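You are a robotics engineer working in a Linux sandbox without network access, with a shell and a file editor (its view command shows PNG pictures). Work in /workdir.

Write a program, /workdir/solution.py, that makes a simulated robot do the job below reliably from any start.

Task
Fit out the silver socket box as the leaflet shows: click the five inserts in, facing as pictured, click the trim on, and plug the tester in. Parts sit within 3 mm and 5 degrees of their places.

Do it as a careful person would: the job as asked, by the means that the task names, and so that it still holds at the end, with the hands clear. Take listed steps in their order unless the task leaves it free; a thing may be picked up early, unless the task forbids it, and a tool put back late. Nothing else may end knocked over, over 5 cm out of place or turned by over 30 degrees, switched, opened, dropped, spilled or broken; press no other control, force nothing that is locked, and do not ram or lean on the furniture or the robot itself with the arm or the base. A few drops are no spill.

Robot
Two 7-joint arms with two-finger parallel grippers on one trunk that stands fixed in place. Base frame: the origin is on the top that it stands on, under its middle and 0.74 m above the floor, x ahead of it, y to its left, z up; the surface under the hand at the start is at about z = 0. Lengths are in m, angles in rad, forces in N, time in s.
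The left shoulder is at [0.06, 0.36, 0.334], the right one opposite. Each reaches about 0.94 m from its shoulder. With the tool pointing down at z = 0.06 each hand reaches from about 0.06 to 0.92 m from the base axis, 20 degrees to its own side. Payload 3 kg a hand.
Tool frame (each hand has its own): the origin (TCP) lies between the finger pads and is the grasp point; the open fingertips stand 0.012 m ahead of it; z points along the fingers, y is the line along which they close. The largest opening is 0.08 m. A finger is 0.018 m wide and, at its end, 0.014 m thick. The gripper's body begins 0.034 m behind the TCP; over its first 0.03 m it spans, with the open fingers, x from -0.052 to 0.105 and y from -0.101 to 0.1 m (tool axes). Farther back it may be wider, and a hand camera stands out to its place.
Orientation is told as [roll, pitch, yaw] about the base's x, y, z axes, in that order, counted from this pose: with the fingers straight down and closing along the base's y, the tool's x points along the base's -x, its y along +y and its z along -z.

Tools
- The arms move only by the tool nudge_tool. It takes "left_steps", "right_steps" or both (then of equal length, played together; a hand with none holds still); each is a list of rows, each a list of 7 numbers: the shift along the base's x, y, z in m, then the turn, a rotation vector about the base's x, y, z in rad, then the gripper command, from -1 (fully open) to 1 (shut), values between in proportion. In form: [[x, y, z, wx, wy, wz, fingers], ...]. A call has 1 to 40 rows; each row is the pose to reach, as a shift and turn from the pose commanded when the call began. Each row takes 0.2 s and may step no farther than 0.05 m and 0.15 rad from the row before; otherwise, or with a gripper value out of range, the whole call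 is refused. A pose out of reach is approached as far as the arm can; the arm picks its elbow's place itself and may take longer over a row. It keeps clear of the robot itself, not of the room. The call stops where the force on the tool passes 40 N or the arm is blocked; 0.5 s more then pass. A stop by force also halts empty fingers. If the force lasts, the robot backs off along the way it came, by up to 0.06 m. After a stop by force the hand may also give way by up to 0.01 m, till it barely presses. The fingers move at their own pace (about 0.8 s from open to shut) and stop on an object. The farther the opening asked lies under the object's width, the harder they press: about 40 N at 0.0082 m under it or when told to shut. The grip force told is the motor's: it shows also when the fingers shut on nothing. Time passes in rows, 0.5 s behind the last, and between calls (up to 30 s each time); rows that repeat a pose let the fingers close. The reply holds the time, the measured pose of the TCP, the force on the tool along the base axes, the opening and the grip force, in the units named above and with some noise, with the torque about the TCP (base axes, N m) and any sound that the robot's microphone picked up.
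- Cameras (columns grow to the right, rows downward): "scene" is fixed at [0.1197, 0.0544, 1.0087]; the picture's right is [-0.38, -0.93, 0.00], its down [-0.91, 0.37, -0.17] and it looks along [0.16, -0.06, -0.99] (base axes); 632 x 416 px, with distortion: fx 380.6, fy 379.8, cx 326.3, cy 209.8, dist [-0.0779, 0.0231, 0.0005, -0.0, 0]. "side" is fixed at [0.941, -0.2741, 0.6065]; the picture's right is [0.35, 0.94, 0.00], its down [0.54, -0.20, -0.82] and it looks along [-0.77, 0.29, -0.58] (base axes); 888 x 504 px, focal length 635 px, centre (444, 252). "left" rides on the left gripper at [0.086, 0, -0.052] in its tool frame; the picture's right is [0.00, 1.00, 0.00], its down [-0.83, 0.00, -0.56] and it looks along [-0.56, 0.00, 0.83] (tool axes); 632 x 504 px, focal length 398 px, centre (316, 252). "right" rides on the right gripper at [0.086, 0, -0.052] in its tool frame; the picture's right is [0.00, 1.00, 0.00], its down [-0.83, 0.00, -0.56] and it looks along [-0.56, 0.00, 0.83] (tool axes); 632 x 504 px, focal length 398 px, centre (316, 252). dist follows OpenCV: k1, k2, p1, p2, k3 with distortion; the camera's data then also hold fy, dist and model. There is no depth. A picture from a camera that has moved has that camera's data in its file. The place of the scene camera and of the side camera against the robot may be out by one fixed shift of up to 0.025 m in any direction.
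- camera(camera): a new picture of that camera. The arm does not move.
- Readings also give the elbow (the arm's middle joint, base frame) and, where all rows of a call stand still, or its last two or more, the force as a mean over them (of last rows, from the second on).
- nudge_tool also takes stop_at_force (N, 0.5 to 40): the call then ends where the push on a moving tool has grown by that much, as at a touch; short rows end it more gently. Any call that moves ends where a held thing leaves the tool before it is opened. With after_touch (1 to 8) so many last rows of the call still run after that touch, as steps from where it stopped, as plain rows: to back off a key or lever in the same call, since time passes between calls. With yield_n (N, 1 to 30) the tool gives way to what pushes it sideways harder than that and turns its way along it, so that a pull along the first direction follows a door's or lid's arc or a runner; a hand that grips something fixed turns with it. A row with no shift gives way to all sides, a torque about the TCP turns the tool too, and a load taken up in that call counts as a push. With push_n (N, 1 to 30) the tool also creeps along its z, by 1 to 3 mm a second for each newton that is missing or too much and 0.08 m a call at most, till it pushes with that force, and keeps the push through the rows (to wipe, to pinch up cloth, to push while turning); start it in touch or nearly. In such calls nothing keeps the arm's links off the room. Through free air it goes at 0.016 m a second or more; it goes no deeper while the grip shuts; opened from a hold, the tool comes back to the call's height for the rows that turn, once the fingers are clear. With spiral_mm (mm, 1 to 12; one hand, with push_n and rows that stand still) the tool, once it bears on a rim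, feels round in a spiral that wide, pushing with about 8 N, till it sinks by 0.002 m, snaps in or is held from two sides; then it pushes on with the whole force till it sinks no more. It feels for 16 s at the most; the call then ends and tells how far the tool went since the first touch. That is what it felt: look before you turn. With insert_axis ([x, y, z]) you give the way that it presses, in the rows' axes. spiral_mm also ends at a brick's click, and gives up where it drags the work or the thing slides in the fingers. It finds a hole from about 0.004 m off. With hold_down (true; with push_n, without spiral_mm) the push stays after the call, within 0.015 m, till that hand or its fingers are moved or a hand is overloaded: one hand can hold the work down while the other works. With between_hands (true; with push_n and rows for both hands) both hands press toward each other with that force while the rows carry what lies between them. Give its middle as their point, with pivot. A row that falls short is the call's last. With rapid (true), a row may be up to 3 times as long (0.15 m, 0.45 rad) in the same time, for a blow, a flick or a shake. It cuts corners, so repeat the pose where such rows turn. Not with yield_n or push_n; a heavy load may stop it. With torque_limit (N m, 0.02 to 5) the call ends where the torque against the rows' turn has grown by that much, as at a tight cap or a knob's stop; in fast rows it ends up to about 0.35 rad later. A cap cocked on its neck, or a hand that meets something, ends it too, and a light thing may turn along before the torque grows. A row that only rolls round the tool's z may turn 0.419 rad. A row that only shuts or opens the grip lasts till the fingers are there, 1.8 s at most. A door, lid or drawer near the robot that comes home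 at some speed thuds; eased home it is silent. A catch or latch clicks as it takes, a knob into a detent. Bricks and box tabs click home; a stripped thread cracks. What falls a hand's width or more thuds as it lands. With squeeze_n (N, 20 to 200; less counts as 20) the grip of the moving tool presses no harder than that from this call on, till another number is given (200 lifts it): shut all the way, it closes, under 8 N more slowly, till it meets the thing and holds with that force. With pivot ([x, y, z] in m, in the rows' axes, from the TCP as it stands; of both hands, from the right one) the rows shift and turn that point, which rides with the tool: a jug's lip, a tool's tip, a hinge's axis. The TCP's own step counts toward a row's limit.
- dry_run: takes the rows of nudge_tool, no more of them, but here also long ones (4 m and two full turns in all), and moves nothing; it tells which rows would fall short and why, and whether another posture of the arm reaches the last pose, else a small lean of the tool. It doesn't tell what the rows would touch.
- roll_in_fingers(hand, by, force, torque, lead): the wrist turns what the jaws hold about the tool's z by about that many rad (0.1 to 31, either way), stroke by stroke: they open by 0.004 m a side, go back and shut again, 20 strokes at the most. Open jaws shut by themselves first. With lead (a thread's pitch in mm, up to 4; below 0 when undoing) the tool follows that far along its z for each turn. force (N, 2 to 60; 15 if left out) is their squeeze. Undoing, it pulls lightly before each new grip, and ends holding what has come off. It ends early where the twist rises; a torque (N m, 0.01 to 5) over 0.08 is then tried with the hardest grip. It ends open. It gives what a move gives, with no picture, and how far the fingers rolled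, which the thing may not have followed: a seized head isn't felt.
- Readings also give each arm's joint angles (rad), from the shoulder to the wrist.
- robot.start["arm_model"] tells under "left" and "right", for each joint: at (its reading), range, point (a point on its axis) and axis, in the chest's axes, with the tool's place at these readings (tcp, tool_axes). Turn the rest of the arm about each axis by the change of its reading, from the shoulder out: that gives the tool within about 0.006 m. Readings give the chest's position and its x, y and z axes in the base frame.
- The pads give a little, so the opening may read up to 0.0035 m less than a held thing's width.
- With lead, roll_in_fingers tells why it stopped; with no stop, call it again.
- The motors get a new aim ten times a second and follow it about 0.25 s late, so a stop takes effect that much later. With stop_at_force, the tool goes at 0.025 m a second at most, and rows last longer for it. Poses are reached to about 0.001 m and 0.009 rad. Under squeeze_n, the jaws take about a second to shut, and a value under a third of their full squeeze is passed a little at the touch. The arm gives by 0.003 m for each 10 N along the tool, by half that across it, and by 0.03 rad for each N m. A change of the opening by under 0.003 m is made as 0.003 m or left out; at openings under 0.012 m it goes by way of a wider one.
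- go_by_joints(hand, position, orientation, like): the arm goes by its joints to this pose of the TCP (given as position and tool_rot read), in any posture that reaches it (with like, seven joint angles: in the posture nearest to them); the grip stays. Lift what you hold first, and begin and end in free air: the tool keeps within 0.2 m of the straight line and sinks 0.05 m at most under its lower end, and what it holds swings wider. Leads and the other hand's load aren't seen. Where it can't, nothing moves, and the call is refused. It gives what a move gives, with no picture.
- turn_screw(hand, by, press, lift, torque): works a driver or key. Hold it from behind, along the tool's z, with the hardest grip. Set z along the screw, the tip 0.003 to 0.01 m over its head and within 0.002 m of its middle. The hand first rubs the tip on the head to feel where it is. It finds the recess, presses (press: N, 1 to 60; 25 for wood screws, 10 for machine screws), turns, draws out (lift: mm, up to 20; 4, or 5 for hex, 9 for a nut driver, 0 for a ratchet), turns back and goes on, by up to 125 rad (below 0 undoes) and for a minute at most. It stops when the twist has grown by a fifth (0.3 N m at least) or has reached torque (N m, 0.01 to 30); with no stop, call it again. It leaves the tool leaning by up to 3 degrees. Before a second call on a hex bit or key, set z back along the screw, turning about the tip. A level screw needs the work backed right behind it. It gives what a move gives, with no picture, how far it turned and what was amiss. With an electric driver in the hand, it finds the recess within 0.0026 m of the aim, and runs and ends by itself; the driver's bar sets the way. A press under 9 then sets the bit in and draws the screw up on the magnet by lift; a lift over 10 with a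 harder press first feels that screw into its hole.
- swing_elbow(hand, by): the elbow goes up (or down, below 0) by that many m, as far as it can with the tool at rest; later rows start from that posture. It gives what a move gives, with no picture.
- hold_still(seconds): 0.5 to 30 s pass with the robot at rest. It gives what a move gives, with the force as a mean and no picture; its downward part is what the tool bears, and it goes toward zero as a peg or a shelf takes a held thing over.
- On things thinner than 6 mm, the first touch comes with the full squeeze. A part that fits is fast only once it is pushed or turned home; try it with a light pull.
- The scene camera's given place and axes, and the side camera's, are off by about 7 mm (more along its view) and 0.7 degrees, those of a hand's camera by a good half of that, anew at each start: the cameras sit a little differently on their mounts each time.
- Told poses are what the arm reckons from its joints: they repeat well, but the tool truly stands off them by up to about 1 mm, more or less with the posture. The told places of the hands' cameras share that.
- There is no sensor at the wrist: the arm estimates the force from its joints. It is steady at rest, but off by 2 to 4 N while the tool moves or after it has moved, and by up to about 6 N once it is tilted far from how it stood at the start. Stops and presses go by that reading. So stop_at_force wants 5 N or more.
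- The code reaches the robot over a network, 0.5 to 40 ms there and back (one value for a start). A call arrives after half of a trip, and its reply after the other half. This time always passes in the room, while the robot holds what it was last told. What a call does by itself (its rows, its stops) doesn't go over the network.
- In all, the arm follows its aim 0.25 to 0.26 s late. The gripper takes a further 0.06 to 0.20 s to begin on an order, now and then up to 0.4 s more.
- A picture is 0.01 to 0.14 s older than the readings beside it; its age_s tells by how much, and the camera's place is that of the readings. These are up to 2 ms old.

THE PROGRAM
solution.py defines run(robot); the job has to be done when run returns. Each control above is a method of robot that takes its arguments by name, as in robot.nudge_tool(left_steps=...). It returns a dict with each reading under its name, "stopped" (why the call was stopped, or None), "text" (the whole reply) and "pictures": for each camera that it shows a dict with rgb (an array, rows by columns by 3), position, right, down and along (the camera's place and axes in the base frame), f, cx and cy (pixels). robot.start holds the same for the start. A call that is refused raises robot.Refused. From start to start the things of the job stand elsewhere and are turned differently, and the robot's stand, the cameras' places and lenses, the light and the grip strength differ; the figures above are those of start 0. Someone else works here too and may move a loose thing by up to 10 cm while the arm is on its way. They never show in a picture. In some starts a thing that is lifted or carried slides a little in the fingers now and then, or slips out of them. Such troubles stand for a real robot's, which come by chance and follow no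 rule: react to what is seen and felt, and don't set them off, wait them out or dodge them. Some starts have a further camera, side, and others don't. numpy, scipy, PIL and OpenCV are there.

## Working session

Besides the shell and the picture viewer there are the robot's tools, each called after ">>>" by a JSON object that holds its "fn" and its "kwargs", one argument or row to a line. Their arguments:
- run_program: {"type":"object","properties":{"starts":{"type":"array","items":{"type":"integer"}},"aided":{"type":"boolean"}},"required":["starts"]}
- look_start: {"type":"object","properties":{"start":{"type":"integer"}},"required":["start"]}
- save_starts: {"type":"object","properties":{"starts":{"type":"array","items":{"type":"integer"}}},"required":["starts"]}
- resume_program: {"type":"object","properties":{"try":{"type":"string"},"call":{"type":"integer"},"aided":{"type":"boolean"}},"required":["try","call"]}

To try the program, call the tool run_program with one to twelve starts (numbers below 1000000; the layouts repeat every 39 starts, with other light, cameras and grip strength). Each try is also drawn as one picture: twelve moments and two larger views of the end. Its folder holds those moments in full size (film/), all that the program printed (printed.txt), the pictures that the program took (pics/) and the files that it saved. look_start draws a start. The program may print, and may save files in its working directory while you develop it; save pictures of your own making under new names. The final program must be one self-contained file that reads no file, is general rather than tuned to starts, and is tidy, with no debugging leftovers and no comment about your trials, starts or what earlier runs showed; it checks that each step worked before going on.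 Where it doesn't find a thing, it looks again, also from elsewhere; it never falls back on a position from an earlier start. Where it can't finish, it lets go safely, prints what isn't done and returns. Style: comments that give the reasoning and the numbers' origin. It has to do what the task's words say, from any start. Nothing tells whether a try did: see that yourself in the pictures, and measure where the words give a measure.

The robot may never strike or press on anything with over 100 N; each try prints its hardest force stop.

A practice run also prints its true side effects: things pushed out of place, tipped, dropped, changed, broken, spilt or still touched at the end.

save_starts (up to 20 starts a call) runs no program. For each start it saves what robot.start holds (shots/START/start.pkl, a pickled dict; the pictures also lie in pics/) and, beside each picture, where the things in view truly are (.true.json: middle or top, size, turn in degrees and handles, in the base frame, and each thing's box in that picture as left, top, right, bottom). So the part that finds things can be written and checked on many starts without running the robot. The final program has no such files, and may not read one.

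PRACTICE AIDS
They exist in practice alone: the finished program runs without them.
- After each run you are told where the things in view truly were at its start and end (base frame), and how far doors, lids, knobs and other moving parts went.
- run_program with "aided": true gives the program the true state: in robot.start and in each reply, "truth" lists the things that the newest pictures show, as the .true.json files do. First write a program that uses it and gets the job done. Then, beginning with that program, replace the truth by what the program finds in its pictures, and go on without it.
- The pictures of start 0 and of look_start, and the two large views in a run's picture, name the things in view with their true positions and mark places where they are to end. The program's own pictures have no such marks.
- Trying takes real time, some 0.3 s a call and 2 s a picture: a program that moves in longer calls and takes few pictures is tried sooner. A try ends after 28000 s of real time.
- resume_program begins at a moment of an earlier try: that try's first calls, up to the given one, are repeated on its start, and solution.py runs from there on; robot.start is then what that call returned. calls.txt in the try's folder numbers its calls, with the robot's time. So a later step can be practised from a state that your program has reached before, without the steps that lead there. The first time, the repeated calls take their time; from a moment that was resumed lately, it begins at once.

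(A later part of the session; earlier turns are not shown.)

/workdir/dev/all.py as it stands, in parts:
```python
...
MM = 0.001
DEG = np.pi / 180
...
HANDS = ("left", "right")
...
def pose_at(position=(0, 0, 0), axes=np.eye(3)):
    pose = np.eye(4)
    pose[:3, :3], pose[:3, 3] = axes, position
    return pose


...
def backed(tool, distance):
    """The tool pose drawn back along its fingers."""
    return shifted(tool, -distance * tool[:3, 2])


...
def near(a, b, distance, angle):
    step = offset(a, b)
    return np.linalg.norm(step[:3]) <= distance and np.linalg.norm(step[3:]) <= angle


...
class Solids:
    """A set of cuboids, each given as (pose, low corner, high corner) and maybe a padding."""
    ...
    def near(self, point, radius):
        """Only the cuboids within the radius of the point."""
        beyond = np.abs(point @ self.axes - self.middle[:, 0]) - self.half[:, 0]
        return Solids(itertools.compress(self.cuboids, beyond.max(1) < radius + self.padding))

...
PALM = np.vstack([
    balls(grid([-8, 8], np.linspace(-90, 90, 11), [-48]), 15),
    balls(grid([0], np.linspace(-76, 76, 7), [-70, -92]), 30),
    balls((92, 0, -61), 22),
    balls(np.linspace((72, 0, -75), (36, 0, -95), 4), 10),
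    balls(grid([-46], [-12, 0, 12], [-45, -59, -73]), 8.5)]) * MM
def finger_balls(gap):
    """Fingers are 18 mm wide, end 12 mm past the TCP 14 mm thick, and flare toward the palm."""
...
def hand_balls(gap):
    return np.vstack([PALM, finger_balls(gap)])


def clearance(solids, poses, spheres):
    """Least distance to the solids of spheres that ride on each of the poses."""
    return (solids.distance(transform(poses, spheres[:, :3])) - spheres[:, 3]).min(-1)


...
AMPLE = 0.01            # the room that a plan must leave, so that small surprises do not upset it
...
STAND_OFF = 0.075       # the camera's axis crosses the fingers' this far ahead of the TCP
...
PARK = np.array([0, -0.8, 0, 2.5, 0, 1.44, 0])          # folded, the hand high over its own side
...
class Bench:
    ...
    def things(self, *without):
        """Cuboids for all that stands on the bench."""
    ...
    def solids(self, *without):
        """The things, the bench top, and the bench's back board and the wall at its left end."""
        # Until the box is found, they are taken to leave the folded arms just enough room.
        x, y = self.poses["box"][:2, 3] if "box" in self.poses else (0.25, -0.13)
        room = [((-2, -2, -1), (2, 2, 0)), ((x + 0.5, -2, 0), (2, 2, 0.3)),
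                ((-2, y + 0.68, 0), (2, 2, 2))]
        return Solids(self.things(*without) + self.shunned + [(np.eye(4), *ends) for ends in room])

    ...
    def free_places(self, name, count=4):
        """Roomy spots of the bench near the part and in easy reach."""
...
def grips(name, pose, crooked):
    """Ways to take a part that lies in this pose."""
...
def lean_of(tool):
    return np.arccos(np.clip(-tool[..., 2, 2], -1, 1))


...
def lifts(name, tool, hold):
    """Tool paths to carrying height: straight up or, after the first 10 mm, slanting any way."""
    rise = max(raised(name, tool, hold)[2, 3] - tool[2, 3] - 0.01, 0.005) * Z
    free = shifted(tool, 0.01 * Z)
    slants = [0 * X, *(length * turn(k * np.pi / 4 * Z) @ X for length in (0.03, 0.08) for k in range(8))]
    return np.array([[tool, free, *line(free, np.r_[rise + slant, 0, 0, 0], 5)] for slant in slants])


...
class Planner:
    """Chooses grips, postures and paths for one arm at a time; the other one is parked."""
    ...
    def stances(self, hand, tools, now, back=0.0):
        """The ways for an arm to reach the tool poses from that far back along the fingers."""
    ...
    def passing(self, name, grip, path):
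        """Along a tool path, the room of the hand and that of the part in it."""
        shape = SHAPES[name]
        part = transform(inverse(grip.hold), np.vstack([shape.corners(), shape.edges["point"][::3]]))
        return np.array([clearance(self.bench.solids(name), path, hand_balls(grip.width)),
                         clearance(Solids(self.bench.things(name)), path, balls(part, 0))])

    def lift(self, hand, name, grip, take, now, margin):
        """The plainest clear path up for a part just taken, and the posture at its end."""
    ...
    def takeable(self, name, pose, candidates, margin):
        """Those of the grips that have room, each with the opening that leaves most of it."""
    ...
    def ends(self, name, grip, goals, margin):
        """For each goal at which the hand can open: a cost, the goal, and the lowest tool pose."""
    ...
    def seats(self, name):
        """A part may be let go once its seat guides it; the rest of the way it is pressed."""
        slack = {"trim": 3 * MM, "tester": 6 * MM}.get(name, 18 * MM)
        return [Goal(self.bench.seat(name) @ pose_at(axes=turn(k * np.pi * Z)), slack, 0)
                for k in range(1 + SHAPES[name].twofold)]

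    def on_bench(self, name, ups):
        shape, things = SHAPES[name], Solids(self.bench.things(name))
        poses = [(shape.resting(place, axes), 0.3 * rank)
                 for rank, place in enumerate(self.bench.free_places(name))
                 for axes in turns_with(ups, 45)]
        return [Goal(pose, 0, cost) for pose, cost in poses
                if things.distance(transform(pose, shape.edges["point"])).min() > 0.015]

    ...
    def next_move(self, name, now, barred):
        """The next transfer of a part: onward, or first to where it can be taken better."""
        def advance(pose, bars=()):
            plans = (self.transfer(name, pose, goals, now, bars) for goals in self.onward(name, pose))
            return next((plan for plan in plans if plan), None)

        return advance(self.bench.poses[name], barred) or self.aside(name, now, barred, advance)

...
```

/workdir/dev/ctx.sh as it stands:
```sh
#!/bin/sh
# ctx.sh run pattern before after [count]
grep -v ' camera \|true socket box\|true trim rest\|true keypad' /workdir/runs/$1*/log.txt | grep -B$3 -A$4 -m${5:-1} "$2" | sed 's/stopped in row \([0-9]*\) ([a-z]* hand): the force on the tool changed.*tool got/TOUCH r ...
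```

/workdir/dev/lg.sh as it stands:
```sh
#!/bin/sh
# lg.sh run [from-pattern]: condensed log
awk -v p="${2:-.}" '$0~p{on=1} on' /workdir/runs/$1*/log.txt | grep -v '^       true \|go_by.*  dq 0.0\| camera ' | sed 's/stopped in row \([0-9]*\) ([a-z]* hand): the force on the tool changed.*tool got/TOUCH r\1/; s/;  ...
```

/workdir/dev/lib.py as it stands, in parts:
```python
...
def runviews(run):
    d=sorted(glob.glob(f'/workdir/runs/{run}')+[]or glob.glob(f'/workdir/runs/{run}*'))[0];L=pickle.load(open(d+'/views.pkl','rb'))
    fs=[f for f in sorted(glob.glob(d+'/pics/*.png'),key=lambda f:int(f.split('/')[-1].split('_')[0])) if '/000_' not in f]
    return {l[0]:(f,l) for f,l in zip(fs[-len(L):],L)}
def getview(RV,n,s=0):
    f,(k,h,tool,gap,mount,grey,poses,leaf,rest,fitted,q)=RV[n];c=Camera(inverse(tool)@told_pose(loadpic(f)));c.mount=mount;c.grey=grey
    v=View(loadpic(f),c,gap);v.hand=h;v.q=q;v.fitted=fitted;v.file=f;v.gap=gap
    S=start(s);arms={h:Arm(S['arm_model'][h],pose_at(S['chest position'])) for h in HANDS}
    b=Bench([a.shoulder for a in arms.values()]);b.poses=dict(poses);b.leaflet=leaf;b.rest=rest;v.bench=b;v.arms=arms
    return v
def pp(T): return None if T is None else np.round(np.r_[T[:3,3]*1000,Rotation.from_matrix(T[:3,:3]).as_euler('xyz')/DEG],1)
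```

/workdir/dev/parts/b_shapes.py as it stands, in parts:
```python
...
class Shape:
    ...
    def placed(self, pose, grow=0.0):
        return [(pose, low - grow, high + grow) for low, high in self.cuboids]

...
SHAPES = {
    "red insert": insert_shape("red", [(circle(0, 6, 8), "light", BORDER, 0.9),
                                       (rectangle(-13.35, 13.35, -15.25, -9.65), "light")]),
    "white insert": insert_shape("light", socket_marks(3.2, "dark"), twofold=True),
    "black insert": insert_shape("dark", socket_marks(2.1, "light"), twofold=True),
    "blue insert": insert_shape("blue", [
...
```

View /workdir/shots/5/pics/000_scene.png

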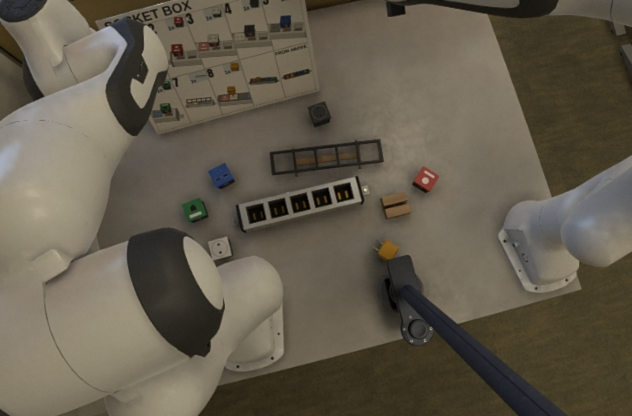

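```bash
cd /workdir/dev; cat > x1.py <<'E'
from lib import *
np.set_printoptions(precision=1,suppress=True,linewidth=200)
def P(*a): return pose_at(np.array(a[:3])*MM,Rotation.from_euler('xyz',np.array(a[3:])*DEG).as_matrix())
for run,name,pose in [('037_start22','trim',P(378.6,108.1,11.3,-13.5,0,86.4)),('037_start47','trim',P(386.7,-.5,11.1,-13.5,0.2,89.4)),('037_start50','trim',P(366,20.1,10.7,-13.1,0.1,90.9)),('037_start26','white insert',P(300,127,32,0,0,0))]:
    RV=runviews(run);v=getview(RV,max(RV));b=v.bench;b.poses[name]=pose;pl=Planner(v.arms,b)
    print(run,pp(b.rest),pp(b.poses['box']))
    around=b.solids(name).near(pose[:3,3],.25);beside=Solids(b.things(name)).near(pose[:3,3],.15);itself=Solids(SHAPES[name].placed(pose))
    gs=list(grips(name,pose,False));tk=list(pl.takeable(name,pose,gs,AMPLE));print(len(gs),len(tk))
    for g in [g for g in gs if lean_of(pose@g.hold)<.25][:12]:
        tool=pose@g.hold;way=np.array([backed(tool,d) for d in (0,.01,.02,.035,.05,STAND_OFF)])
        print(pp(g.hold),1000*np.array([clearance(itself,way[:3],hand_balls(g.width+3*MM)).min(),clearance(around,way,PALM).min(),clearance(around,tool,finger_balls(g.width)),*[clearance(beside,way,finger_balls(g.width+2*p*MM)).min() for p in (2,3,5,8)]]))
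    p=pl.next_move(name,v.q,[]);print(p and (p.hand,pp(pose@p.grip.hold),pp(p.goal.pose)))
E
python x1.py; ./ctx.sh 037_start26 'DROP white' 3 50 | grep -v '^refit'
```

```text
037_start22 [394.6  83.6   0.   -0.   -0.   82.3] [300.3 124.9  42.    0.    0.  -90.2]
36 4
[  0.   0.  10. 180.   0. 180.] [  1.  -15.3 -13.8 -15.7 -16.7 -18.  -18.7]
[ 26.   0.  10. 180.   0. 180.] [  1.  -15.9 -12.2 -14.2 -15.1 -17.1 -18.7]
[-26.   0.  10. 180.   0. 180.] [  1.  -14.1 -15.3 -17.3 -17.5 -18.  -18.7]
[ 52.   0.  10. 180.   0. 180.] [  1.  -18.3 -10.7 -12.6 -13.6 -15.5 -18.4]
[-52.   0.  10. 180.   0. 180.] [  1.  -14.1 -16.8 -17.3 -17.5 -18.  -18.7]
[  0.   0.  10. 180.   0.   0.] [  1.  -15.3 -13.8 -15.7 -16.7 -18.  -18.7]
[ 26.   0.  10. 180.   0.   0.] [  1.  -15.9 -12.2 -14.2 -15.1 -17.1 -18.7]
[-26.   0.  10. 180.   0.   0.] [  1.  -14.1 -15.3 -17.3 -17.5 -18.  -18.7]
[ 52.   0.  10. 180.   0.   0.] [  1.  -18.3 -10.7 -12.6 -13.6 -15.5 -18.4]
[-52.   0.  10. 180.   0.   0.] [  1.  -14.1 -16.8 -17.3 -17.5 -18.  -18.7]
[  0.   -0.7   9.9 180.  -13.5  90. ] [ 1.  10.1  4.8  4.8  4.7  4.4  1.5]
[  0.   -0.7   9.9 180.   13.5 -90. ] [1.  9.6 4.8 4.8 4.7 4.4 1.5]
None
037_start47 [397.3  68.9   0.   -0.   -0.   94.7] [300.4 -24.9  42.    0.    0.  -90.1]
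36 4
[ -0.    0.   10.  180.    0.2 180. ] [  1.  -18.5  -7.6  -9.5  -9.9 -10.6 -13.5]
[ 26.    0.   10.  180.    0.2 180. ] [  1.  -18.6  -7.4  -9.3 -10.  -10.5 -13.3]
[-26.    0.   10.  180.    0.2 180. ] [  1.  -18.4  -7.8  -9.6  -9.8 -10.8 -13.7]
[ 52.    0.   10.  180.    0.2 180. ] [  1.  -18.7  -7.1  -9.1 -10.1 -10.6 -13.1]
[-52.    0.   10.  180.    0.2 180. ] [  1.  -18.3  -8.   -9.5  -9.8 -11.  -13.9]
[ -0.    0.   10.  180.   -0.2   0. ] [  1.  -18.5  -7.6  -9.5  -9.9 -10.6 -13.5]
[ 26.    0.   10.  180.   -0.2   0. ] [  1.  -18.6  -7.4  -9.3 -10.  -10.5 -13.3]
[-26.    0.   10.  180.   -0.2   0. ] [  1.  -18.4  -7.8  -9.6  -9.8 -10.8 -13.7]
[ 52.    0.   10.  180.   -0.2   0. ] [  1.  -18.7  -7.1  -9.1 -10.1 -10.6 -13.1]
[-52.    0.   10.  180.   -0.2   0. ] [  1.  -18.3  -8.   -9.5  -9.8 -11.  -13.9]
[  0.   -0.7   9.9 180.  -13.5  90. ] [ 1.  10.1  3.3  3.3  3.3  3.3  3.3]
[  0.   -0.7   9.9 180.   13.5 -90. ] [ 1.  14.1  3.3  3.3  3.3  3.3  3.3]
None
037_start50 [387.5  51.5   0.    0.   -0.1 100.7] [300.  -25.3  42.    0.    0.  -89.8]
36 4
[ -0.    0.   10.  180.    0.1 180. ] [  1.  -14.1 -17.  -18.9 -19.9 -21.9 -24.8]
[ 26.    0.   10.  180.    0.1 180. ] [  1.  -14.2 -17.3 -19.2 -20.2 -22.2 -25.1]
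[-26.    0.   10.  180.    0.1 180. ] [  1.  -14.1 -17.  -18.6 -19.6 -21.5 -24.5]
[ 52.    0.   10.  180.    0.1 180. ] [  1.  -14.2 -17.6 -19.5 -20.5 -22.5 -25.4]
[-52.    0.   10.  180.    0.1 180. ] [  1.  -14.  -16.9 -18.3 -19.3 -21.2 -24.2]
[ -0.    0.   10.  180.   -0.1   0. ] [  1.  -14.1 -17.  -18.9 -19.9 -21.9 -24.8]
[ 26.    0.   10.  180.   -0.1   0. ] [  1.  -14.2 -17.3 -19.2 -20.2 -22.2 -25.1]
[-26.    0.   10.  180.   -0.1   0. ] [  1.  -14.1 -17.  -18.6 -19.6 -21.5 -24.5]
[ 52.    0.   10.  180.   -0.1   0. ] [  1.  -14.2 -17.6 -19.5 -20.5 -22.5 -25.4]
[-52.    0.   10.  180.   -0.1   0. ] [  1.  -14.  -16.9 -18.3 -19.3 -21.2 -24.2]
[  0.   -0.7   9.9 180.  -13.1  90. ] [ 1.   9.9  4.8  2.8  1.8 -0.2 -3.1]
[  0.   -0.7   9.9 180.   13.1 -90. ] [ 1.   7.   4.8  2.8  1.8 -0.2 -3.1]
None
037_start26 [442.8  13.3   0.   -0.   -0.   80.7] [300.1  75.1  42.    0.    0.  -89.9]
624 18
[  0.   0.  20. 180.   0. 180.] [ 1.1 35.  -5.5 -5.5 -5.5 -5.5 -5.5]
[  0.   0.  25. 180.   0. 180.] [ 1.1 40.  -5.5 -5.5 -5.5 -5.5 -5.5]
[ 11.   0.  20. 180.   0. 180.] [ 1.1 35.  -5.5 -5.5 -5.5 -5.5 -5.5]
[ 11.   0.  25. 180.   0. 180.] [ 1.1 40.  -5.5 -5.5 -5.5 -5.5 -5.5]
[-11.   0.  20. 180.   0. 180.] [ 1.1 35.  -5.5 -5.5 -5.5 -5.5 -5.5]
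[-11.   0.  25. 180.   0. 180.] [ 1.1 40.  -5.5 -5.5 -5.5 -5.5 -5.5]
[  0.   0.  20. 180.   0.   0.] [ 1.1 35.  -5.5 -5.5 -5.5 -5.5 -5.5]
[  0.   0.  25. 180.   0.   0.] [ 1.1 40.  -5.5 -5.5 -5.5 -5.5 -5.5]
[ 11.   0.  20. 180.   0.   0.] [ 1.1 35.  -5.5 -5.5 -5.5 -5.5 -5.5]
[ 11.   0.  25. 180.   0.   0.] [ 1.1 40.  -5.5 -5.5 -5.5 -5.5 -5.5]
[-11.   0.  20. 180.   0.   0.] [ 1.1 35.  -5.5 -5.5 -5.5 -5.5 -5.5]
[-11.   0.  25. 180.   0.   0.] [ 1.1 40.  -5.5 -5.5 -5.5 -5.5 -5.5]
None
```

```bash
cd /workdir/dev; ./lg.sh 037_start26 '===== white' | head -120
```

```text
===== white insert
next_move white insert right take [144.5 102.8 39. 180. 0. 58.7] goal [300. 127.1 31. 0. 0. -89.9] slack 0.018000000000000002 open 0.061 
refit white insert 0.81 [ 144.1 102.9 19.1 0. -0.2 -121.3] d[-0.4 0. 0.1 -0.2 0.1 0. ] 
 #124 t290 nudge r [144.4 102.8 113.9] [ 0.1 -0.1 -121.4] F [ 0.4 -0.6 1.4] gap 60.8 
 #125 t292 nudge r [144.7 103.1 73.7] [ 0.1 -0.1 -121.4] F [ 0.3 -1. 1.4] gap 60.8 
 #126 t295 nudge r [143.9 102.8 39.2] [ -0.3 -0.3 -120.9] F [ 0.3 -0.6 1.2] gap 60.8 
find_held white insert 0.91 d[ 0.7 -0.1 0.2 -0. -0. 0.1] 
 #128 t297 nudge r [144. 102.8 39.4] [ -0.3 -0.3 -120.9] F [ 0.3 -0.7 1.2] gap 43.9 
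 #129 t298 nudge r [143.8 102.4 106.4] [ -0.3 -0.1 -120.8] F [-0.2 -1.3 -0.2] gap 18.4 stopped in row 7 (right hand): the held thing left the tool 
TROUBLE it left the fingers
 #130 t300 nudge r [143.9 102.1 105.9] [ -0.3 -0.2 -120.9] F [ 0.2 -0.6 -0.3] gap 52.6 
 #131 t303 nudge r [144. 102.3 166.6] [ -0.3 -0.2 -120.9] F [-0.1 -1. 1.1] gap 52.6 
 #134 t310 nudge r [175.9 103.3 250.1] [ 0.1 14.4 -180. ] F [ 0.5 -1.4 0.1] gap 79.6 
find white insert False 0.04 [135.9 317.7 19. 0. 0. 137.7] 
refit white insert 0.00 [300.3 125.1 44.3 0. -0. -2.3] d[ 0.3 -2. 13.3 0. -0. 87.6] 
refit white insert 0.10 [298.4 77.5 47.6 -0. 0. 139.6] d[ -1.6 2.4 16.6 0. -0. -130.4] 
refit white insert 0.05 [ 302.5 25.4 28.6 -11.1 12.8 -167.9] d[ 2.4 2.3 -2.4 18.2 0.7 -76.1] 
refit white insert 0.07 [296.6 -22.7 36.9 -0. 0. -82. ] d[-3.6 6.1 5.9 0. 0. 8. ] 
find_seated white insert 0.12 [298.4 77.5 47.6 -0. 0. 139.6] d[ -1.6 -49.6 16.6 0. -0. -130.4] 
find white insert False 0.05 [ 352.2 130.6 19. -0. 0. -174.2] 
refit white insert 0.10 [295.6 121.8 39.1 0.1 -0. -0.4] d[-4.5 -5.3 8.1 0. -0.1 89.6] 
refit white insert 0.11 [295.4 69.4 43.5 0. -0. 0.6] d[-4.7 -5.7 12.5 0. -0. 90.5] 
refit white insert 0.09 [289.6 20.9 46.2 -0. 0. -78. ] d[-10.6 -2.3 15.2 0. 0. 11.9] 
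refit white insert 0.09 [294.7 -27.5 45.8 -15.4 0.9 89.1] d[ -5.5 1.3 14.8 -24. 1.6 177.6] 
find_seated white insert 0.13 [300. 127.1 29.8 0. 0. -89.9] d[-0. 0. -1.2 0. -0. -0. ] 
refit white insert 0.83 [ 120. 97.8 21.6 -0.1 86.1 -110.2] d[ 0. 0. -0. -0. -0. 0.] 
refit white insert 0.66 [ 244.7 -113.9 33.8 -51.2 11.6 -174.1] d[ 0. 0.9 1.4 0.1 0.3 -0.2] 
refit white insert 0.03 [ 47. 43.8 34.8 -169. 41.2 49.7] d[ -0.1 0.9 0.8 98.7 64. 128.1] 
refit white insert 0.19 [ 54. 45.6 77.2 -152.7 43.7 56.5] d[ 0.4 -0.1 0.3 -0.2 -0.6 -0.1] 
refit white insert 0.14 [ 38.6 245.9 33.6 -57.1 -48.8 -38. ] d[-0.3 -0. 0. 0. -0.1 0.2] 
refit white insert 0.11 [ 193.1 259.4 24.8 0.4 -74.8 -146.6] d[-0.2 0.2 0.3 -1.7 -1.9 -0.8] 
refit white insert 0.83 [120. 97.8 21.6 86.1 0. -20.1] d[-0. 0. -0. 0. -0.1 -0. ] 
refit white insert -0.14 [ 75. 224. 73.9 -56.6 -47.3 -38.6] d[ 0. -0. -0. 0. -0.1 0.1] 
refit white insert 0.45 [ 286.6 3.4 78.8 -112.8 76.5 67.7] d[-0.1 0.9 1.8 -3.1 0.1 -0.3] 
refit white insert 0.43 [286.6 46.3 80. -95.2 -14.2 91.2] d[-0.1 0.4 1.5 -1.2 0.1 -0.1] 
find white insert True 0.83 [ 120. 97.8 21.6 -0.1 86.1 -110.2] (15.0s)
refit white insert 0.77 [121.2 98.7 21.6 -0.3 -86.1 70.3] d[-0. 0. -0. -0. 0. 0.] 
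refit white insert 0.09 [-84. 208.2 31.5 -18.3 -49.7 -66.5] d[-0. -0. 0. -0. -0.7 -0.5] 
refit white insert 0.41 [ 223. 271.7 18.2 136.9 56.1 -153.7] d[ 2.6 9.6 -9.2 10.7 -1.1 -0.5] 
refit white insert 0.38 [-23.4 71.8 77.3 128. 29.1 111.1] d[-0.5 -0.2 -0.8 0.1 -0. -0.1] 
refit white insert 0.63 [ 275.7 -11.8 76.5 -121.4 -36.1 109.4] d[ 0.3 -0. -0.6 -1.8 -0. -0.8] 
refit white insert 0.09 [ -2.4 248.9 32. -22.4 -51.9 -92. ] d[-4.5 -0. 0.5 -0. 0.2 1.5] 
refit white insert 0.16 [ 95.1 245.9 32.3 48.7 24.5 -153.8] d[-0.6 -0.2 -0.1 -0.5 -0.1 -0.4] 
refit white insert 0.05 [355.1 124.6 29.3 -26.4 17.6 179.6] d[-0.6 -0.7 -0.6 0.4 1.9 2.3] 
refit white insert 0.56 [293.1 111.7 65.7 -56.3 11.8 -82.8] d[ 0.3 0.8 -0.5 -0.4 -0.1 -0.5] 
find white insert True 0.77 [121.2 98.7 21.6 -0.3 -86.1 70.3] (14.0s)
refit white insert 0.81 [ 120.9 97.7 21.6 0.5 86.1 -109.8] d[ 0.9 -0.1 0. -0. -0. -0.1] 
refit white insert 0.90 [ 121. 97.9 21.6 -0.5 86.1 -110.8] d[ 1. 0.1 0. -0. 0. -0.2] 
refit white insert 0.81 [ 120.9 97.7 21.6 0.5 86.1 -109.8] d[-0. -0. 0. 0. -0. 0.] 
refit white insert 0.90 [121. 97.9 21.6 -86.1 -0. 159.7] d[-0. -0. 0. -0. -0. 0.] 
refit white insert 0.86 [ 120.9 97.8 21.6 -0.2 86.1 -110.3] d[ 0.9 -0. -0. -0.1 0. -0. ] 
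refit white insert 0.86 [ 120.9 97.8 21.6 -0.2 86.1 -110.3] d[ 0. 0.1 -0. -0. 0.1 0.1] 
refit white insert 0.86 [ 120.9 97.8 21.6 -0.2 86.1 -110.3] d[-0.1 -0.1 -0. -0. -0. 0.2] 
refit white insert 0.86 [ 120.9 97.8 21.6 -0.2 86.1 -110.3] d[ 0. 0.1 -0. -0. 0.1 0.1] 
refit white insert 0.86 [ 120.9 97.8 21.6 -0.2 86.1 -110.3] d[ -0.1 -0.1 -0. -31. -84.3 6.3] 
confirm white insert 2 0.81 [ 120.9 97.8 21.6 -0.2 86.1 -110.3] (4.8s)
next_move white insert right take [ 115.1 81.9 25.8 -180. 0. 69.9] goal [150. 60. 21.6 0. 86.1 0. ] slack 0 open 0.061 (6.8s)
refit white insert 0.68 [120.9 98.5 21.6 86.1 -0. -20.3] d[ 0. 0.7 0. -31.1 -84.3 6. ] 
refit white insert 0.68 [120.9 98.5 21.6 86.1 -0. -20.4] d[-0. 0. 0. 0. -0. -0.] 
TROUBLE things do not lie as they did
next_move white insert right take [122.3 102.2 24.4 180. 0. 69.7] goal [150. 60. 21.6 86.1 0. 90. ] slack 0 open 0.057 (6.4s)
refit white insert 0.77 [121.2 98.3 21.6 86.1 -0. -20. ] d[ 0.3 -0.1 -0. 0. 0. 0.3] 
 #146 t374 nudge r [122.4 102.3 99.5] [ -0.1 0.2 -110.2] F [-0.1 -1.1 -0.1] gap 56.5 
 #147 t376 nudge r [122.7 102.6 59.5] [ 0. -0.3 -110.2] F [ 0.2 -0.3 1.4] gap 56.5 
 #148 t379 nudge r [122.9 101.8 24.3] [ 0.4 0.3 -110.2] F [ 0.4 -0.7 0.9] gap 56.5 
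find_held white insert 0.91 d[ 0.3 -0.7 -0.1 0. -0. -0. ] 
 #150 t380 nudge r [122.9 101.8 24.3] [ 0.4 0.3 -110.2] F [ 0.5 -0.7 0.9] gap 41.0 
 #151 t389 nudge r [135.1 78.9 92. ] [ -0.1 0.1 112.8] F [-0.3 -0.6 0.8] gap 41.0 
 #152 t395 nudge r [146.5 61. 91.9] [ 0.3 -0.1 -0.3] F [ 0.5 0. -0.2] gap 41.0 
find_held white insert 0.65 d[-0.2 0.5 0. 0. -0. -0. ] 
 #154 t398 nudge r [145.5 59.7 54.4] [-0.3 -0.1 -0.2] F [-0.5 -0.5 1.6] gap 41.0 
 #155 t401 nudge r [146.5 60.4 24.7] [0.2 0. 0.3] F [-0.4 -1.2 0.6] gap 41.0 
 #156 t403 nudge r [146.4 60.4 24.7] [0.2 0. 0.3] F [-0.4 -1.2 1. ] gap 49.0 
 #157 t406 nudge r [146.6 59.6 84.2] [0.2 0. 0.3] F [ 0.5 -1.1 -0.3] gap 49.0 
next_move white insert right take [168.7 60. 25.2 180. -35. 180. ] goal [300. 127.1 31. 0. 0. -89.9] slack 0.018000000000000002 open 0.061 
 #160 t411 nudge r [211.6 59.6 86.5] [ 0. 34.9 -0.1] F [-0.7 0.7 -0.4] gap 79.9 
refit white insert 0.89 [150.7 60.6 21.7 85.9 0. 90.8] d[ 0.7 0.6 0.1 -0. -0.2 0.8] 
 #162 t413 nudge r [211.6 59.6 86.5] [ 0. 34.9 -0.1] F [-0.7 0.7 -0.4] gap 60.8 
 #163 t415 nudge r [189.6 61.2 54.5] [ 0. 35.1 0.9] F [0.4 0.8 0. ] gap 60.8 
 #164 t418 nudge r [169.2 61. 24.8] [-0.1 34.6 0.8] F [-0.2 1.5 -0.6] gap 60.8 
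find_held white insert 0.86 d[ 0.9 -0.4 -0.5 -0. -0. 0. ] 
 #166 t420 nudge r [169.1 61. 24.8] [-0.1 34.6 0.8] F [-0.2 1.6 -0.5] gap 44.6 
 #167 t428 nudge r [291.5 57.3 148. ] [ 0.2 -12.1 98.1] F [-0.7 -0.2 0.4] gap 44.6 
 #168 t434 nudge r [301. 126.3 105.3] [ -0.1 -51.4 -180. ] F [-1.8 1.2 -1.2] gap 44.6 
find_held white insert 0.70 d[ 0.1 0.3 0.1 -0. -0. -0. ] 
box_in [ 0.4 -0.1 -0.9 0. 0.1 0. ] 
 #170 t436 nudge r [301.6 127.2 82.9] [ 0. -50.9 -180. ] F [-1.7 2.3 -0.8] gap 44.6 
find_held white insert 0.74 d[ 0. 0. 0. 0. 0. -0.] 
box_in [ 1.2 -0.2 -1.5 -0.1 0.1 -0. ] 
 #172 t437 nudge r [302.9 127.3 81.8] [ -0.1 -50.9 -179.5] F [-2. 2.2 -1.2] gap 44.6 
 #173 t438 nudge r [302.8 126.3 81.7] [ -0.1 -51.4 -180. ] F [-2.1 2.7 -1.3] gap 44.6 
 #174 t438 nudge r [303. 126.4 81.7] [ -0.1 -51.4 -180. ] F [-2.1 2.7 -1.3] gap 44.6 
 #175 t439 nudge r [302.9 127.2 81.5] [ -0.1 -51.4 -180. ] F [-2.2 3. -1.7] gap 44.6 
 #176 t440 nudge r [302.8 127.4 82.5] [ 0. -50.9 -179.5] F [-1.3 2.4 -1.5] gap 44.6 
 #177 t440 nudge r [302.2 127.1 82.4] [ -0.1 -50.9 -180. ] F [-0.7 2. -0.9] gap 44.6 
 #178 t444 nudge r [301.9 126.9 64.6] [ -0.2 -51. -179.7] F [-3.6 0.3 1.7] gap 44.6 
 #179 t446 nudge r [302.3 126.9 64.7] [ -0.1 -51.1 -179.7] F [-1.8 1. 1.9] gap 52.6 
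 #180 t448 nudge r [348.9 126.5 101.6] [ 0.2 -51. 180. ] F [-2.4 1.9 -1.4] gap 52.6 
 #183 t454 nudge r [300.3 127.1 130.1] [ 0.1 0.1 -90.2] F [-0.1 0.2 0.5] gap 79.6 
box_in [ 0.1 -0.1 -0.1 -0.3 0. -0.1] 
refit white insert 0.78 [300.1 127.5 31.9 -0. -0. 0. ] d[ 0. 0.4 0.9 -0. 0. 90. ] 
refit white insert 0.31 [ 302.4 131. 45.5 -0. 0. -179.8] d[ 2.3 3.9 0.3 0. 0. -89.9] 
find_seated white insert 0.83 [300.1 127.5 31.9 -0. -0. 0. ] d[ 0. 0.4 0.9 -0. 0. 90. ] 
TROUBLE it does not sit in its place
find white insert False 0.04 [390.8 65.4 19. 0. 0. 80.7] 
refit white insert 0.79 [298.2 125.3 26.6 0. -0. -0.2] d[-1.9 -1.8 -4.4 -0. -0. 89.7] 
refit white insert 0.07 [302.6 79.2 36.1 -0. 0. -91.9] d[ 2.5 4.1 5.1 0. 0. -1.9] 
refit white insert 0.12 [299.5 29. 34.8 11.2 -5.6 68.1] d[ -0.6 5.9 3.8 14. -10.7 157.8] 
refit white insert 0.09 [303.1 -24.2 38.9 -0. 0. -97.5] d[ 2.9 4.7 7.9 0. 0. -7.6] 
find_seated white insert 0.86 [298.2 125.3 26.6 0. -0. -0.2] d[-1.9 -1.8 -4.4 -0. -0. 89.7] 
next_move white insert NONE (1.5s)
next_move white insert NONE (1.3s)
next_move white insert NONE (1.2s)
make_room white insert NONE (2.5s)
TROUBLE no way to take it
find white insert False 0.02 [374.1 80.1 19. 0. 0. 179.4] 
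refit white insert 0.81 [298.5 125.8 27.7 0. 0. 179.6] d[ -1.5 -1.4 -3.3 0. -0. -90.5] 
refit white insert 0.09 [301.1 81.3 35.9 -13.1 -6.6 172.1] d[ 1.1 6.2 4.9 6.3 15.3 -98.1] 
refit white insert 0.13 [298.8 27.8 35.3 12.7 -2.4 69.8] d[ -1.4 4.7 4.3 17.1 -6.5 159.1] 
refit white insert 0.15 [303.9 -13.3 43.8 0. 0. -18.4] d[ 3.7 15.5 12.8 0.1 -0. 71.5] 
```

```bash
cd /workdir/dev; cat > x2.py <<'E'
from lib import *
np.set_printoptions(precision=1,suppress=True,linewidth=200)
def P(*a): return pose_at(np.array(a[:3])*MM,Rotation.from_euler('xyz',np.array(a[3:])*DEG).as_matrix())
for run,name,pose in [('037_start22','trim',P(378.6,108.1,11.3,-13.5,0,86.4)),('037_start47','trim',P(386.7,-.5,11.1,-13.5,0.2,89.4)),('037_start50','trim',P(366,20.1,10.7,-13.1,0.1,90.9)),('037_start26','white insert',P(300,127,32,0,0,0))]:
    RV=runviews(run);v=getview(RV,max(RV));b=v.bench;b.poses[name]=pose;pl=Planner(v.arms,b)
    print(run,pp(b.rest),pp(b.poses['box']))
    gs=list(grips(name,pose,False));tk=list(pl.takeable(name,pose,gs,AMPLE));print(len(gs),len(tk))
    goals=pl.on_bench(name,[Z]);print('goals',len(goals),b.free_places(name))
    for g in tk[:6]:
        print(pp(g.hold),g.opening,len(pl.ends(name,g,pl.seats(name),AMPLE)),len(pl.ends(name,g,goals,AMPLE)))
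        for h in HANDS:
            st=pl.stances(h,[pose@g.hold],PARK,STAND_OFF)
            print('   ',h,len(st),[pl.lift(h,name,g,pose@g.hold,s.there,AMPLE)[0] is not None for s in st])
        print(1000*pl.passing(name,g,lifts(name,pose@g.hold,g.hold)[0]))
E
python x2.py
```

```text
037_start22 [394.6  83.6   0.   -0.   -0.   82.3] [300.3 124.9  42.    0.    0.  -90.2]
36 4
goals 14 [array([0.4, 0.3, 0. ]), array([ 0.4, -0.1,  0. ]), array([0.4, 0.4, 0. ]), array([ 0.4, -0.2,  0. ])]
[  0.   -0.7   9.9 180.  -13.5  90. ] 0.06760000000000001 0 0
    left 6 [True, True, True, True, True, True]
    right 3 [True, True, True]
[[ 4.8 13.1 21.8 32.1 37.2 42.6 49.9]
 [-0.5  0.1 11.5 11.5 13.6 19.7 29.2]]
[  0.   -1.4   9.6 180.  -28.5  90. ] 0.06760000000000001 0 0
    left 6 [True, True, True, True, True, True]
    right 4 [True, True, True, True]
[[ 4.8 12.5 20.8 31.  36.7 42.5 50.2]
 [-0.5  0.1 11.5 11.5 13.6 19.7 29.2]]
[  0.   -0.7   9.9 180.   13.5 -90. ] 0.06760000000000001 0 0
    left 7 [True, True, True, True, True, True, True]
    right 4 [True, True, True, True]
[[ 4.8 13.1 21.8 32.1 37.2 42.6 49.9]
 [-0.5  0.1 11.5 11.5 13.6 19.7 29.2]]
[  0.   -1.4   9.6 180.   28.5 -90. ] 0.06760000000000001 0 0
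    left 7 [True, True, True, True, True, True, True]
    right 4 [True, True, True, True]
[[ 4.8 12.5 20.8 31.  36.7 42.5 50.2]
 [-0.5  0.1 11.5 11.5 13.6 19.7 29.2]]
037_start47 [397.3  68.9   0.   -0.   -0.   94.7] [300.4 -24.9  42.    0.    0.  -90.1]
36 4
goals 8 [array([ 0.4, -0.3,  0. ]), array([0.4, 0.3, 0. ]), array([0.1, 0. , 0. ]), array([ 0.4, -0.1,  0. ])]
[  0.   -0.7   9.9 180.  -13.5  90. ] 0.06760000000000001 0 0
    left 7 [True, True, True, True, True, True, True]
    right 6 [True, True, True, True, True, True]
[[ 3.3 13.3 24.9 34.6 45.1 51.3 57.8]
 [ 2.   2.6 10.9 21.8 27.6 31.3 38.4]]
[  0.   -1.4   9.6 180.  -28.5  90. ] 0.0636 0 0
    left 6 [True, True, True, True, True, True]
    right 6 [True, True, True, True, True, True]
[[ 2.5 12.2 23.8 34.  44.3 51.  57.9]
 [ 2.   2.6 10.9 21.8 27.6 31.3 38.4]]
[  0.   -0.7   9.9 180.   13.5 -90. ] 0.06760000000000001 0 0
    left 6 [True, True, True, True, True, True]
    right 6 [True, True, True, True, True, True]
[[ 3.3 13.3 24.9 34.6 45.1 51.3 57.8]
 [ 2.   2.6 10.9 21.8 27.6 31.3 38.4]]
[  0.   -1.4   9.6 180.   28.5 -90. ] 0.0636 0 0
    left 6 [True, True, True, True, True, True]
    right 6 [True, True, True, True, True, True]
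[[ 2.5 12.2 23.8 34.  44.3 51.  57.9]
 [ 2.   2.6 10.9 21.8 27.6 31.3 38.4]]
037_start50 [387.5  51.5   0.    0.   -0.1 100.7] [300.  -25.3  42.    0.    0.  -89.8]
36 4
goals 14 [array([0.4, 0.3, 0. ]), array([ 0.4, -0.3,  0. ]), array([0.1, 0. , 0. ]), array([0.5, 0.3, 0. ])]
[  0.   -0.7   9.9 180.  -13.1  90. ] 0.0616 0 0
    left 6 [True, True, True, True, True, True]
    right 7 [True, True, True, True, True, True, True]
[[ 4.8  9.4 19.5 24.3 27.8 34.6 43. ]
 [-1.3 -0.7  6.8  6.8  9.1 17.7 25.4]]
[  0.   -1.4   9.6 180.  -28.1  90. ] 0.0636 0 0
    left 6 [True, True, True, True, True, True]
    right 6 [True, True, True, True, True, True]
[[ 5.   8.7 18.4 23.3 27.5 34.8 43.1]
 [-1.3 -0.7  6.8  6.8  9.1 17.7 25.4]]
[  0.   -0.7   9.9 180.   13.1 -90. ] 0.0616 0 0
    left 6 [True, True, True, True, True, True]
    right 6 [True, True, True, True, True, True]
[[ 4.8  9.4 19.5 24.3 27.8 34.6 43. ]
 [-1.3 -0.7  6.8  6.8  9.1 17.7 25.4]]
[  0.   -1.4   9.6 180.   28.1 -90. ] 0.0636 0 0
    left 7 [True, True, True, True, True, True, True]
    right 6 [True, True, True, True, True, True]
[[ 5.   8.7 18.4 23.3 27.5 34.8 43.1]
 [-1.3 -0.7  6.8  6.8  9.1 17.7 25.4]]
037_start26 [442.8  13.3   0.   -0.   -0.   80.7] [300.1  75.1  42.    0.    0.  -89.9]
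624 18
goals 32 [array([0.1, 0. , 0. ]), array([0.4, 0.4, 0. ]), array([ 0.5, -0.3,  0. ]), array([ 0.4, -0.4,  0. ])]
[  0.   0.  25. 180.   0.  90.] 0.061 2 26
    left 2 [False, False]
    right 2 [False, False]
[[  2.5  12.5  21.5  30.5  39.1  46.8  54.8]
 [-14.1 -17.9 -10.   -1.    8.   12.9  20.3]]
[  0.  11.  25. 180.   0.  90.] 0.061 2 26
    left 2 [False, False]
    right 2 [False, False]
[[  2.5  12.1  18.2  25.8  34.   42.6  51.2]
 [-14.1 -17.9 -10.   -1.    8.   12.9  20.3]]
[  0. -11.  25. 180.   0.  90.] 0.061 2 26
    left 1 [False]
    right 2 [False, False]
[[  2.5  12.5  21.5  30.5  39.5  48.5  57.5]
 [-14.1 -17.9 -10.   -1.    8.   12.9  20.3]]
[  0.   -0.8  24.9 180.  -15.   90. ] 0.061 2 26
    left 7 [False, False, False, False, False, False, False]
    right 3 [False, False, False]
[[  1.3  11.3  20.3  29.3  38.3  47.3  55.8]
 [-14.1 -17.9 -10.   -1.    8.   12.9  20.3]]
[  0.   10.2  24.9 180.  -15.   90. ] 0.061 2 26
    left 7 [False, False, False, False, False, False, False]
    right 3 [False, False, False]
[[  1.3  11.3  18.8  26.8  35.2  43.8  52.5]
 [-14.1 -17.9 -10.   -1.    8.   12.9  20.3]]
[  0.  -11.8  24.9 180.  -15.   90. ] 0.061 2 29
    left 8 [False, False, False, False, False, False, False, False]
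    right 4 [False, False, False, False]
[[  1.3  11.3  20.3  29.3  38.3  47.3  56.3]
 [-14.1 -17.9 -10.   -1.    8.   12.9  20.3]]
```

```bash
cd /workdir/dev; cat > x3.py <<'E'
from lib import *
ims=[]
for run in ('037_start22','037_start47','037_start50'):
    RV=runviews(run);f=RV[max(RV)][0];im=cv2.imread(f);im=(255*(im/255.)**.55).astype(np.uint8);ims.append(im[::-1,::-1])
RV=runviews('037_start22');k=sorted(RV);f=RV[[n for n in k if n<572][-2]][0];im=cv2.imread(f);ims.append((255*(im/255.)**.55).astype(np.uint8)[::-1,::-1])
cv2.imwrite('../v/a.png',np.vstack([np.hstack(ims[:2]),np.hstack(ims[2:])]))
E
python x3.py; grep -i -A12 'trim frame' ../shots/5/pics/000_scene.true.json | head -c 1500
```

```text
{"time_s": 0.0, "things": [{"name": "red breaker insert", "centre": [0.237, -0.129, 0.019], "size": [0.045, 0.045, 0.038], "yaw": 43.0, "tilt": 0, "foot_top_z": [0.0, 0.038], "box": [412, 166, 439, 193]}, {"name": "white socket insert", "centre": [0.191, 0.378, 0.019], "size": [0.045, 0.045, 0.038], "yaw": -178.0, "tilt": 0, "foot_top_z": [0.0, 0.038], "box": [208, 237, 233, 261]}, {"name": "black socket insert", "centre": [0.458, 0.078, 0.019], "size": [0.045, 0.045, 0.038], "yaw": 6.0, "tilt": 0, "foot_top_z": [0.0, 0.038], "box": [308, 101, 332, 127]}, {"name": "blue charger insert", "centre": [0.361, 0.341, 0.019], "size": [0.045, 0.045, 0.038], "yaw": 105.0, "tilt": 0, "foot_top_z": [0.0, 0.038], "box": [208, 163, 235, 190]}, {"name": "green network insert", "centre": [0.294, 0.419, 0.019], "size": [0.045, 0.045, 0.038], "yaw": 98.0, "tilt": 0, "foot_top_z": [0.0, 0.038], "box": [182, 198, 209, 223]}, {"name": "black trim frame", "centre": [0.35, 0.087, 0.016], "size": [0.272, 0.058, 0.008], "yaw": -97.0, "tilt": 0, "foot_top_z": [0.012, 0.02], "box": [270, 139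, 384, 176]}, {"name": "yellow socket tester", "centre": [0.101, 0.011, 0.018], "size": [0.04, 0.036, 0.055], "yaw": -46.0, "tilt": 90, "foot_top_z": [0.0, 0.036], "box": [372, 239, 399, 261]}, {"name": "socket box leaflet", "centre": [0.614, 0.274, 0.133], "size": [0.42, 0.193, 0.265], "yaw": -88.0, "tilt": 0, "foot_top_z": [0.0, 0.265], "box": [93, -12, 320, 136]}, {"name": "trim rest", "centre": [0.35, 0.087, 0.
```

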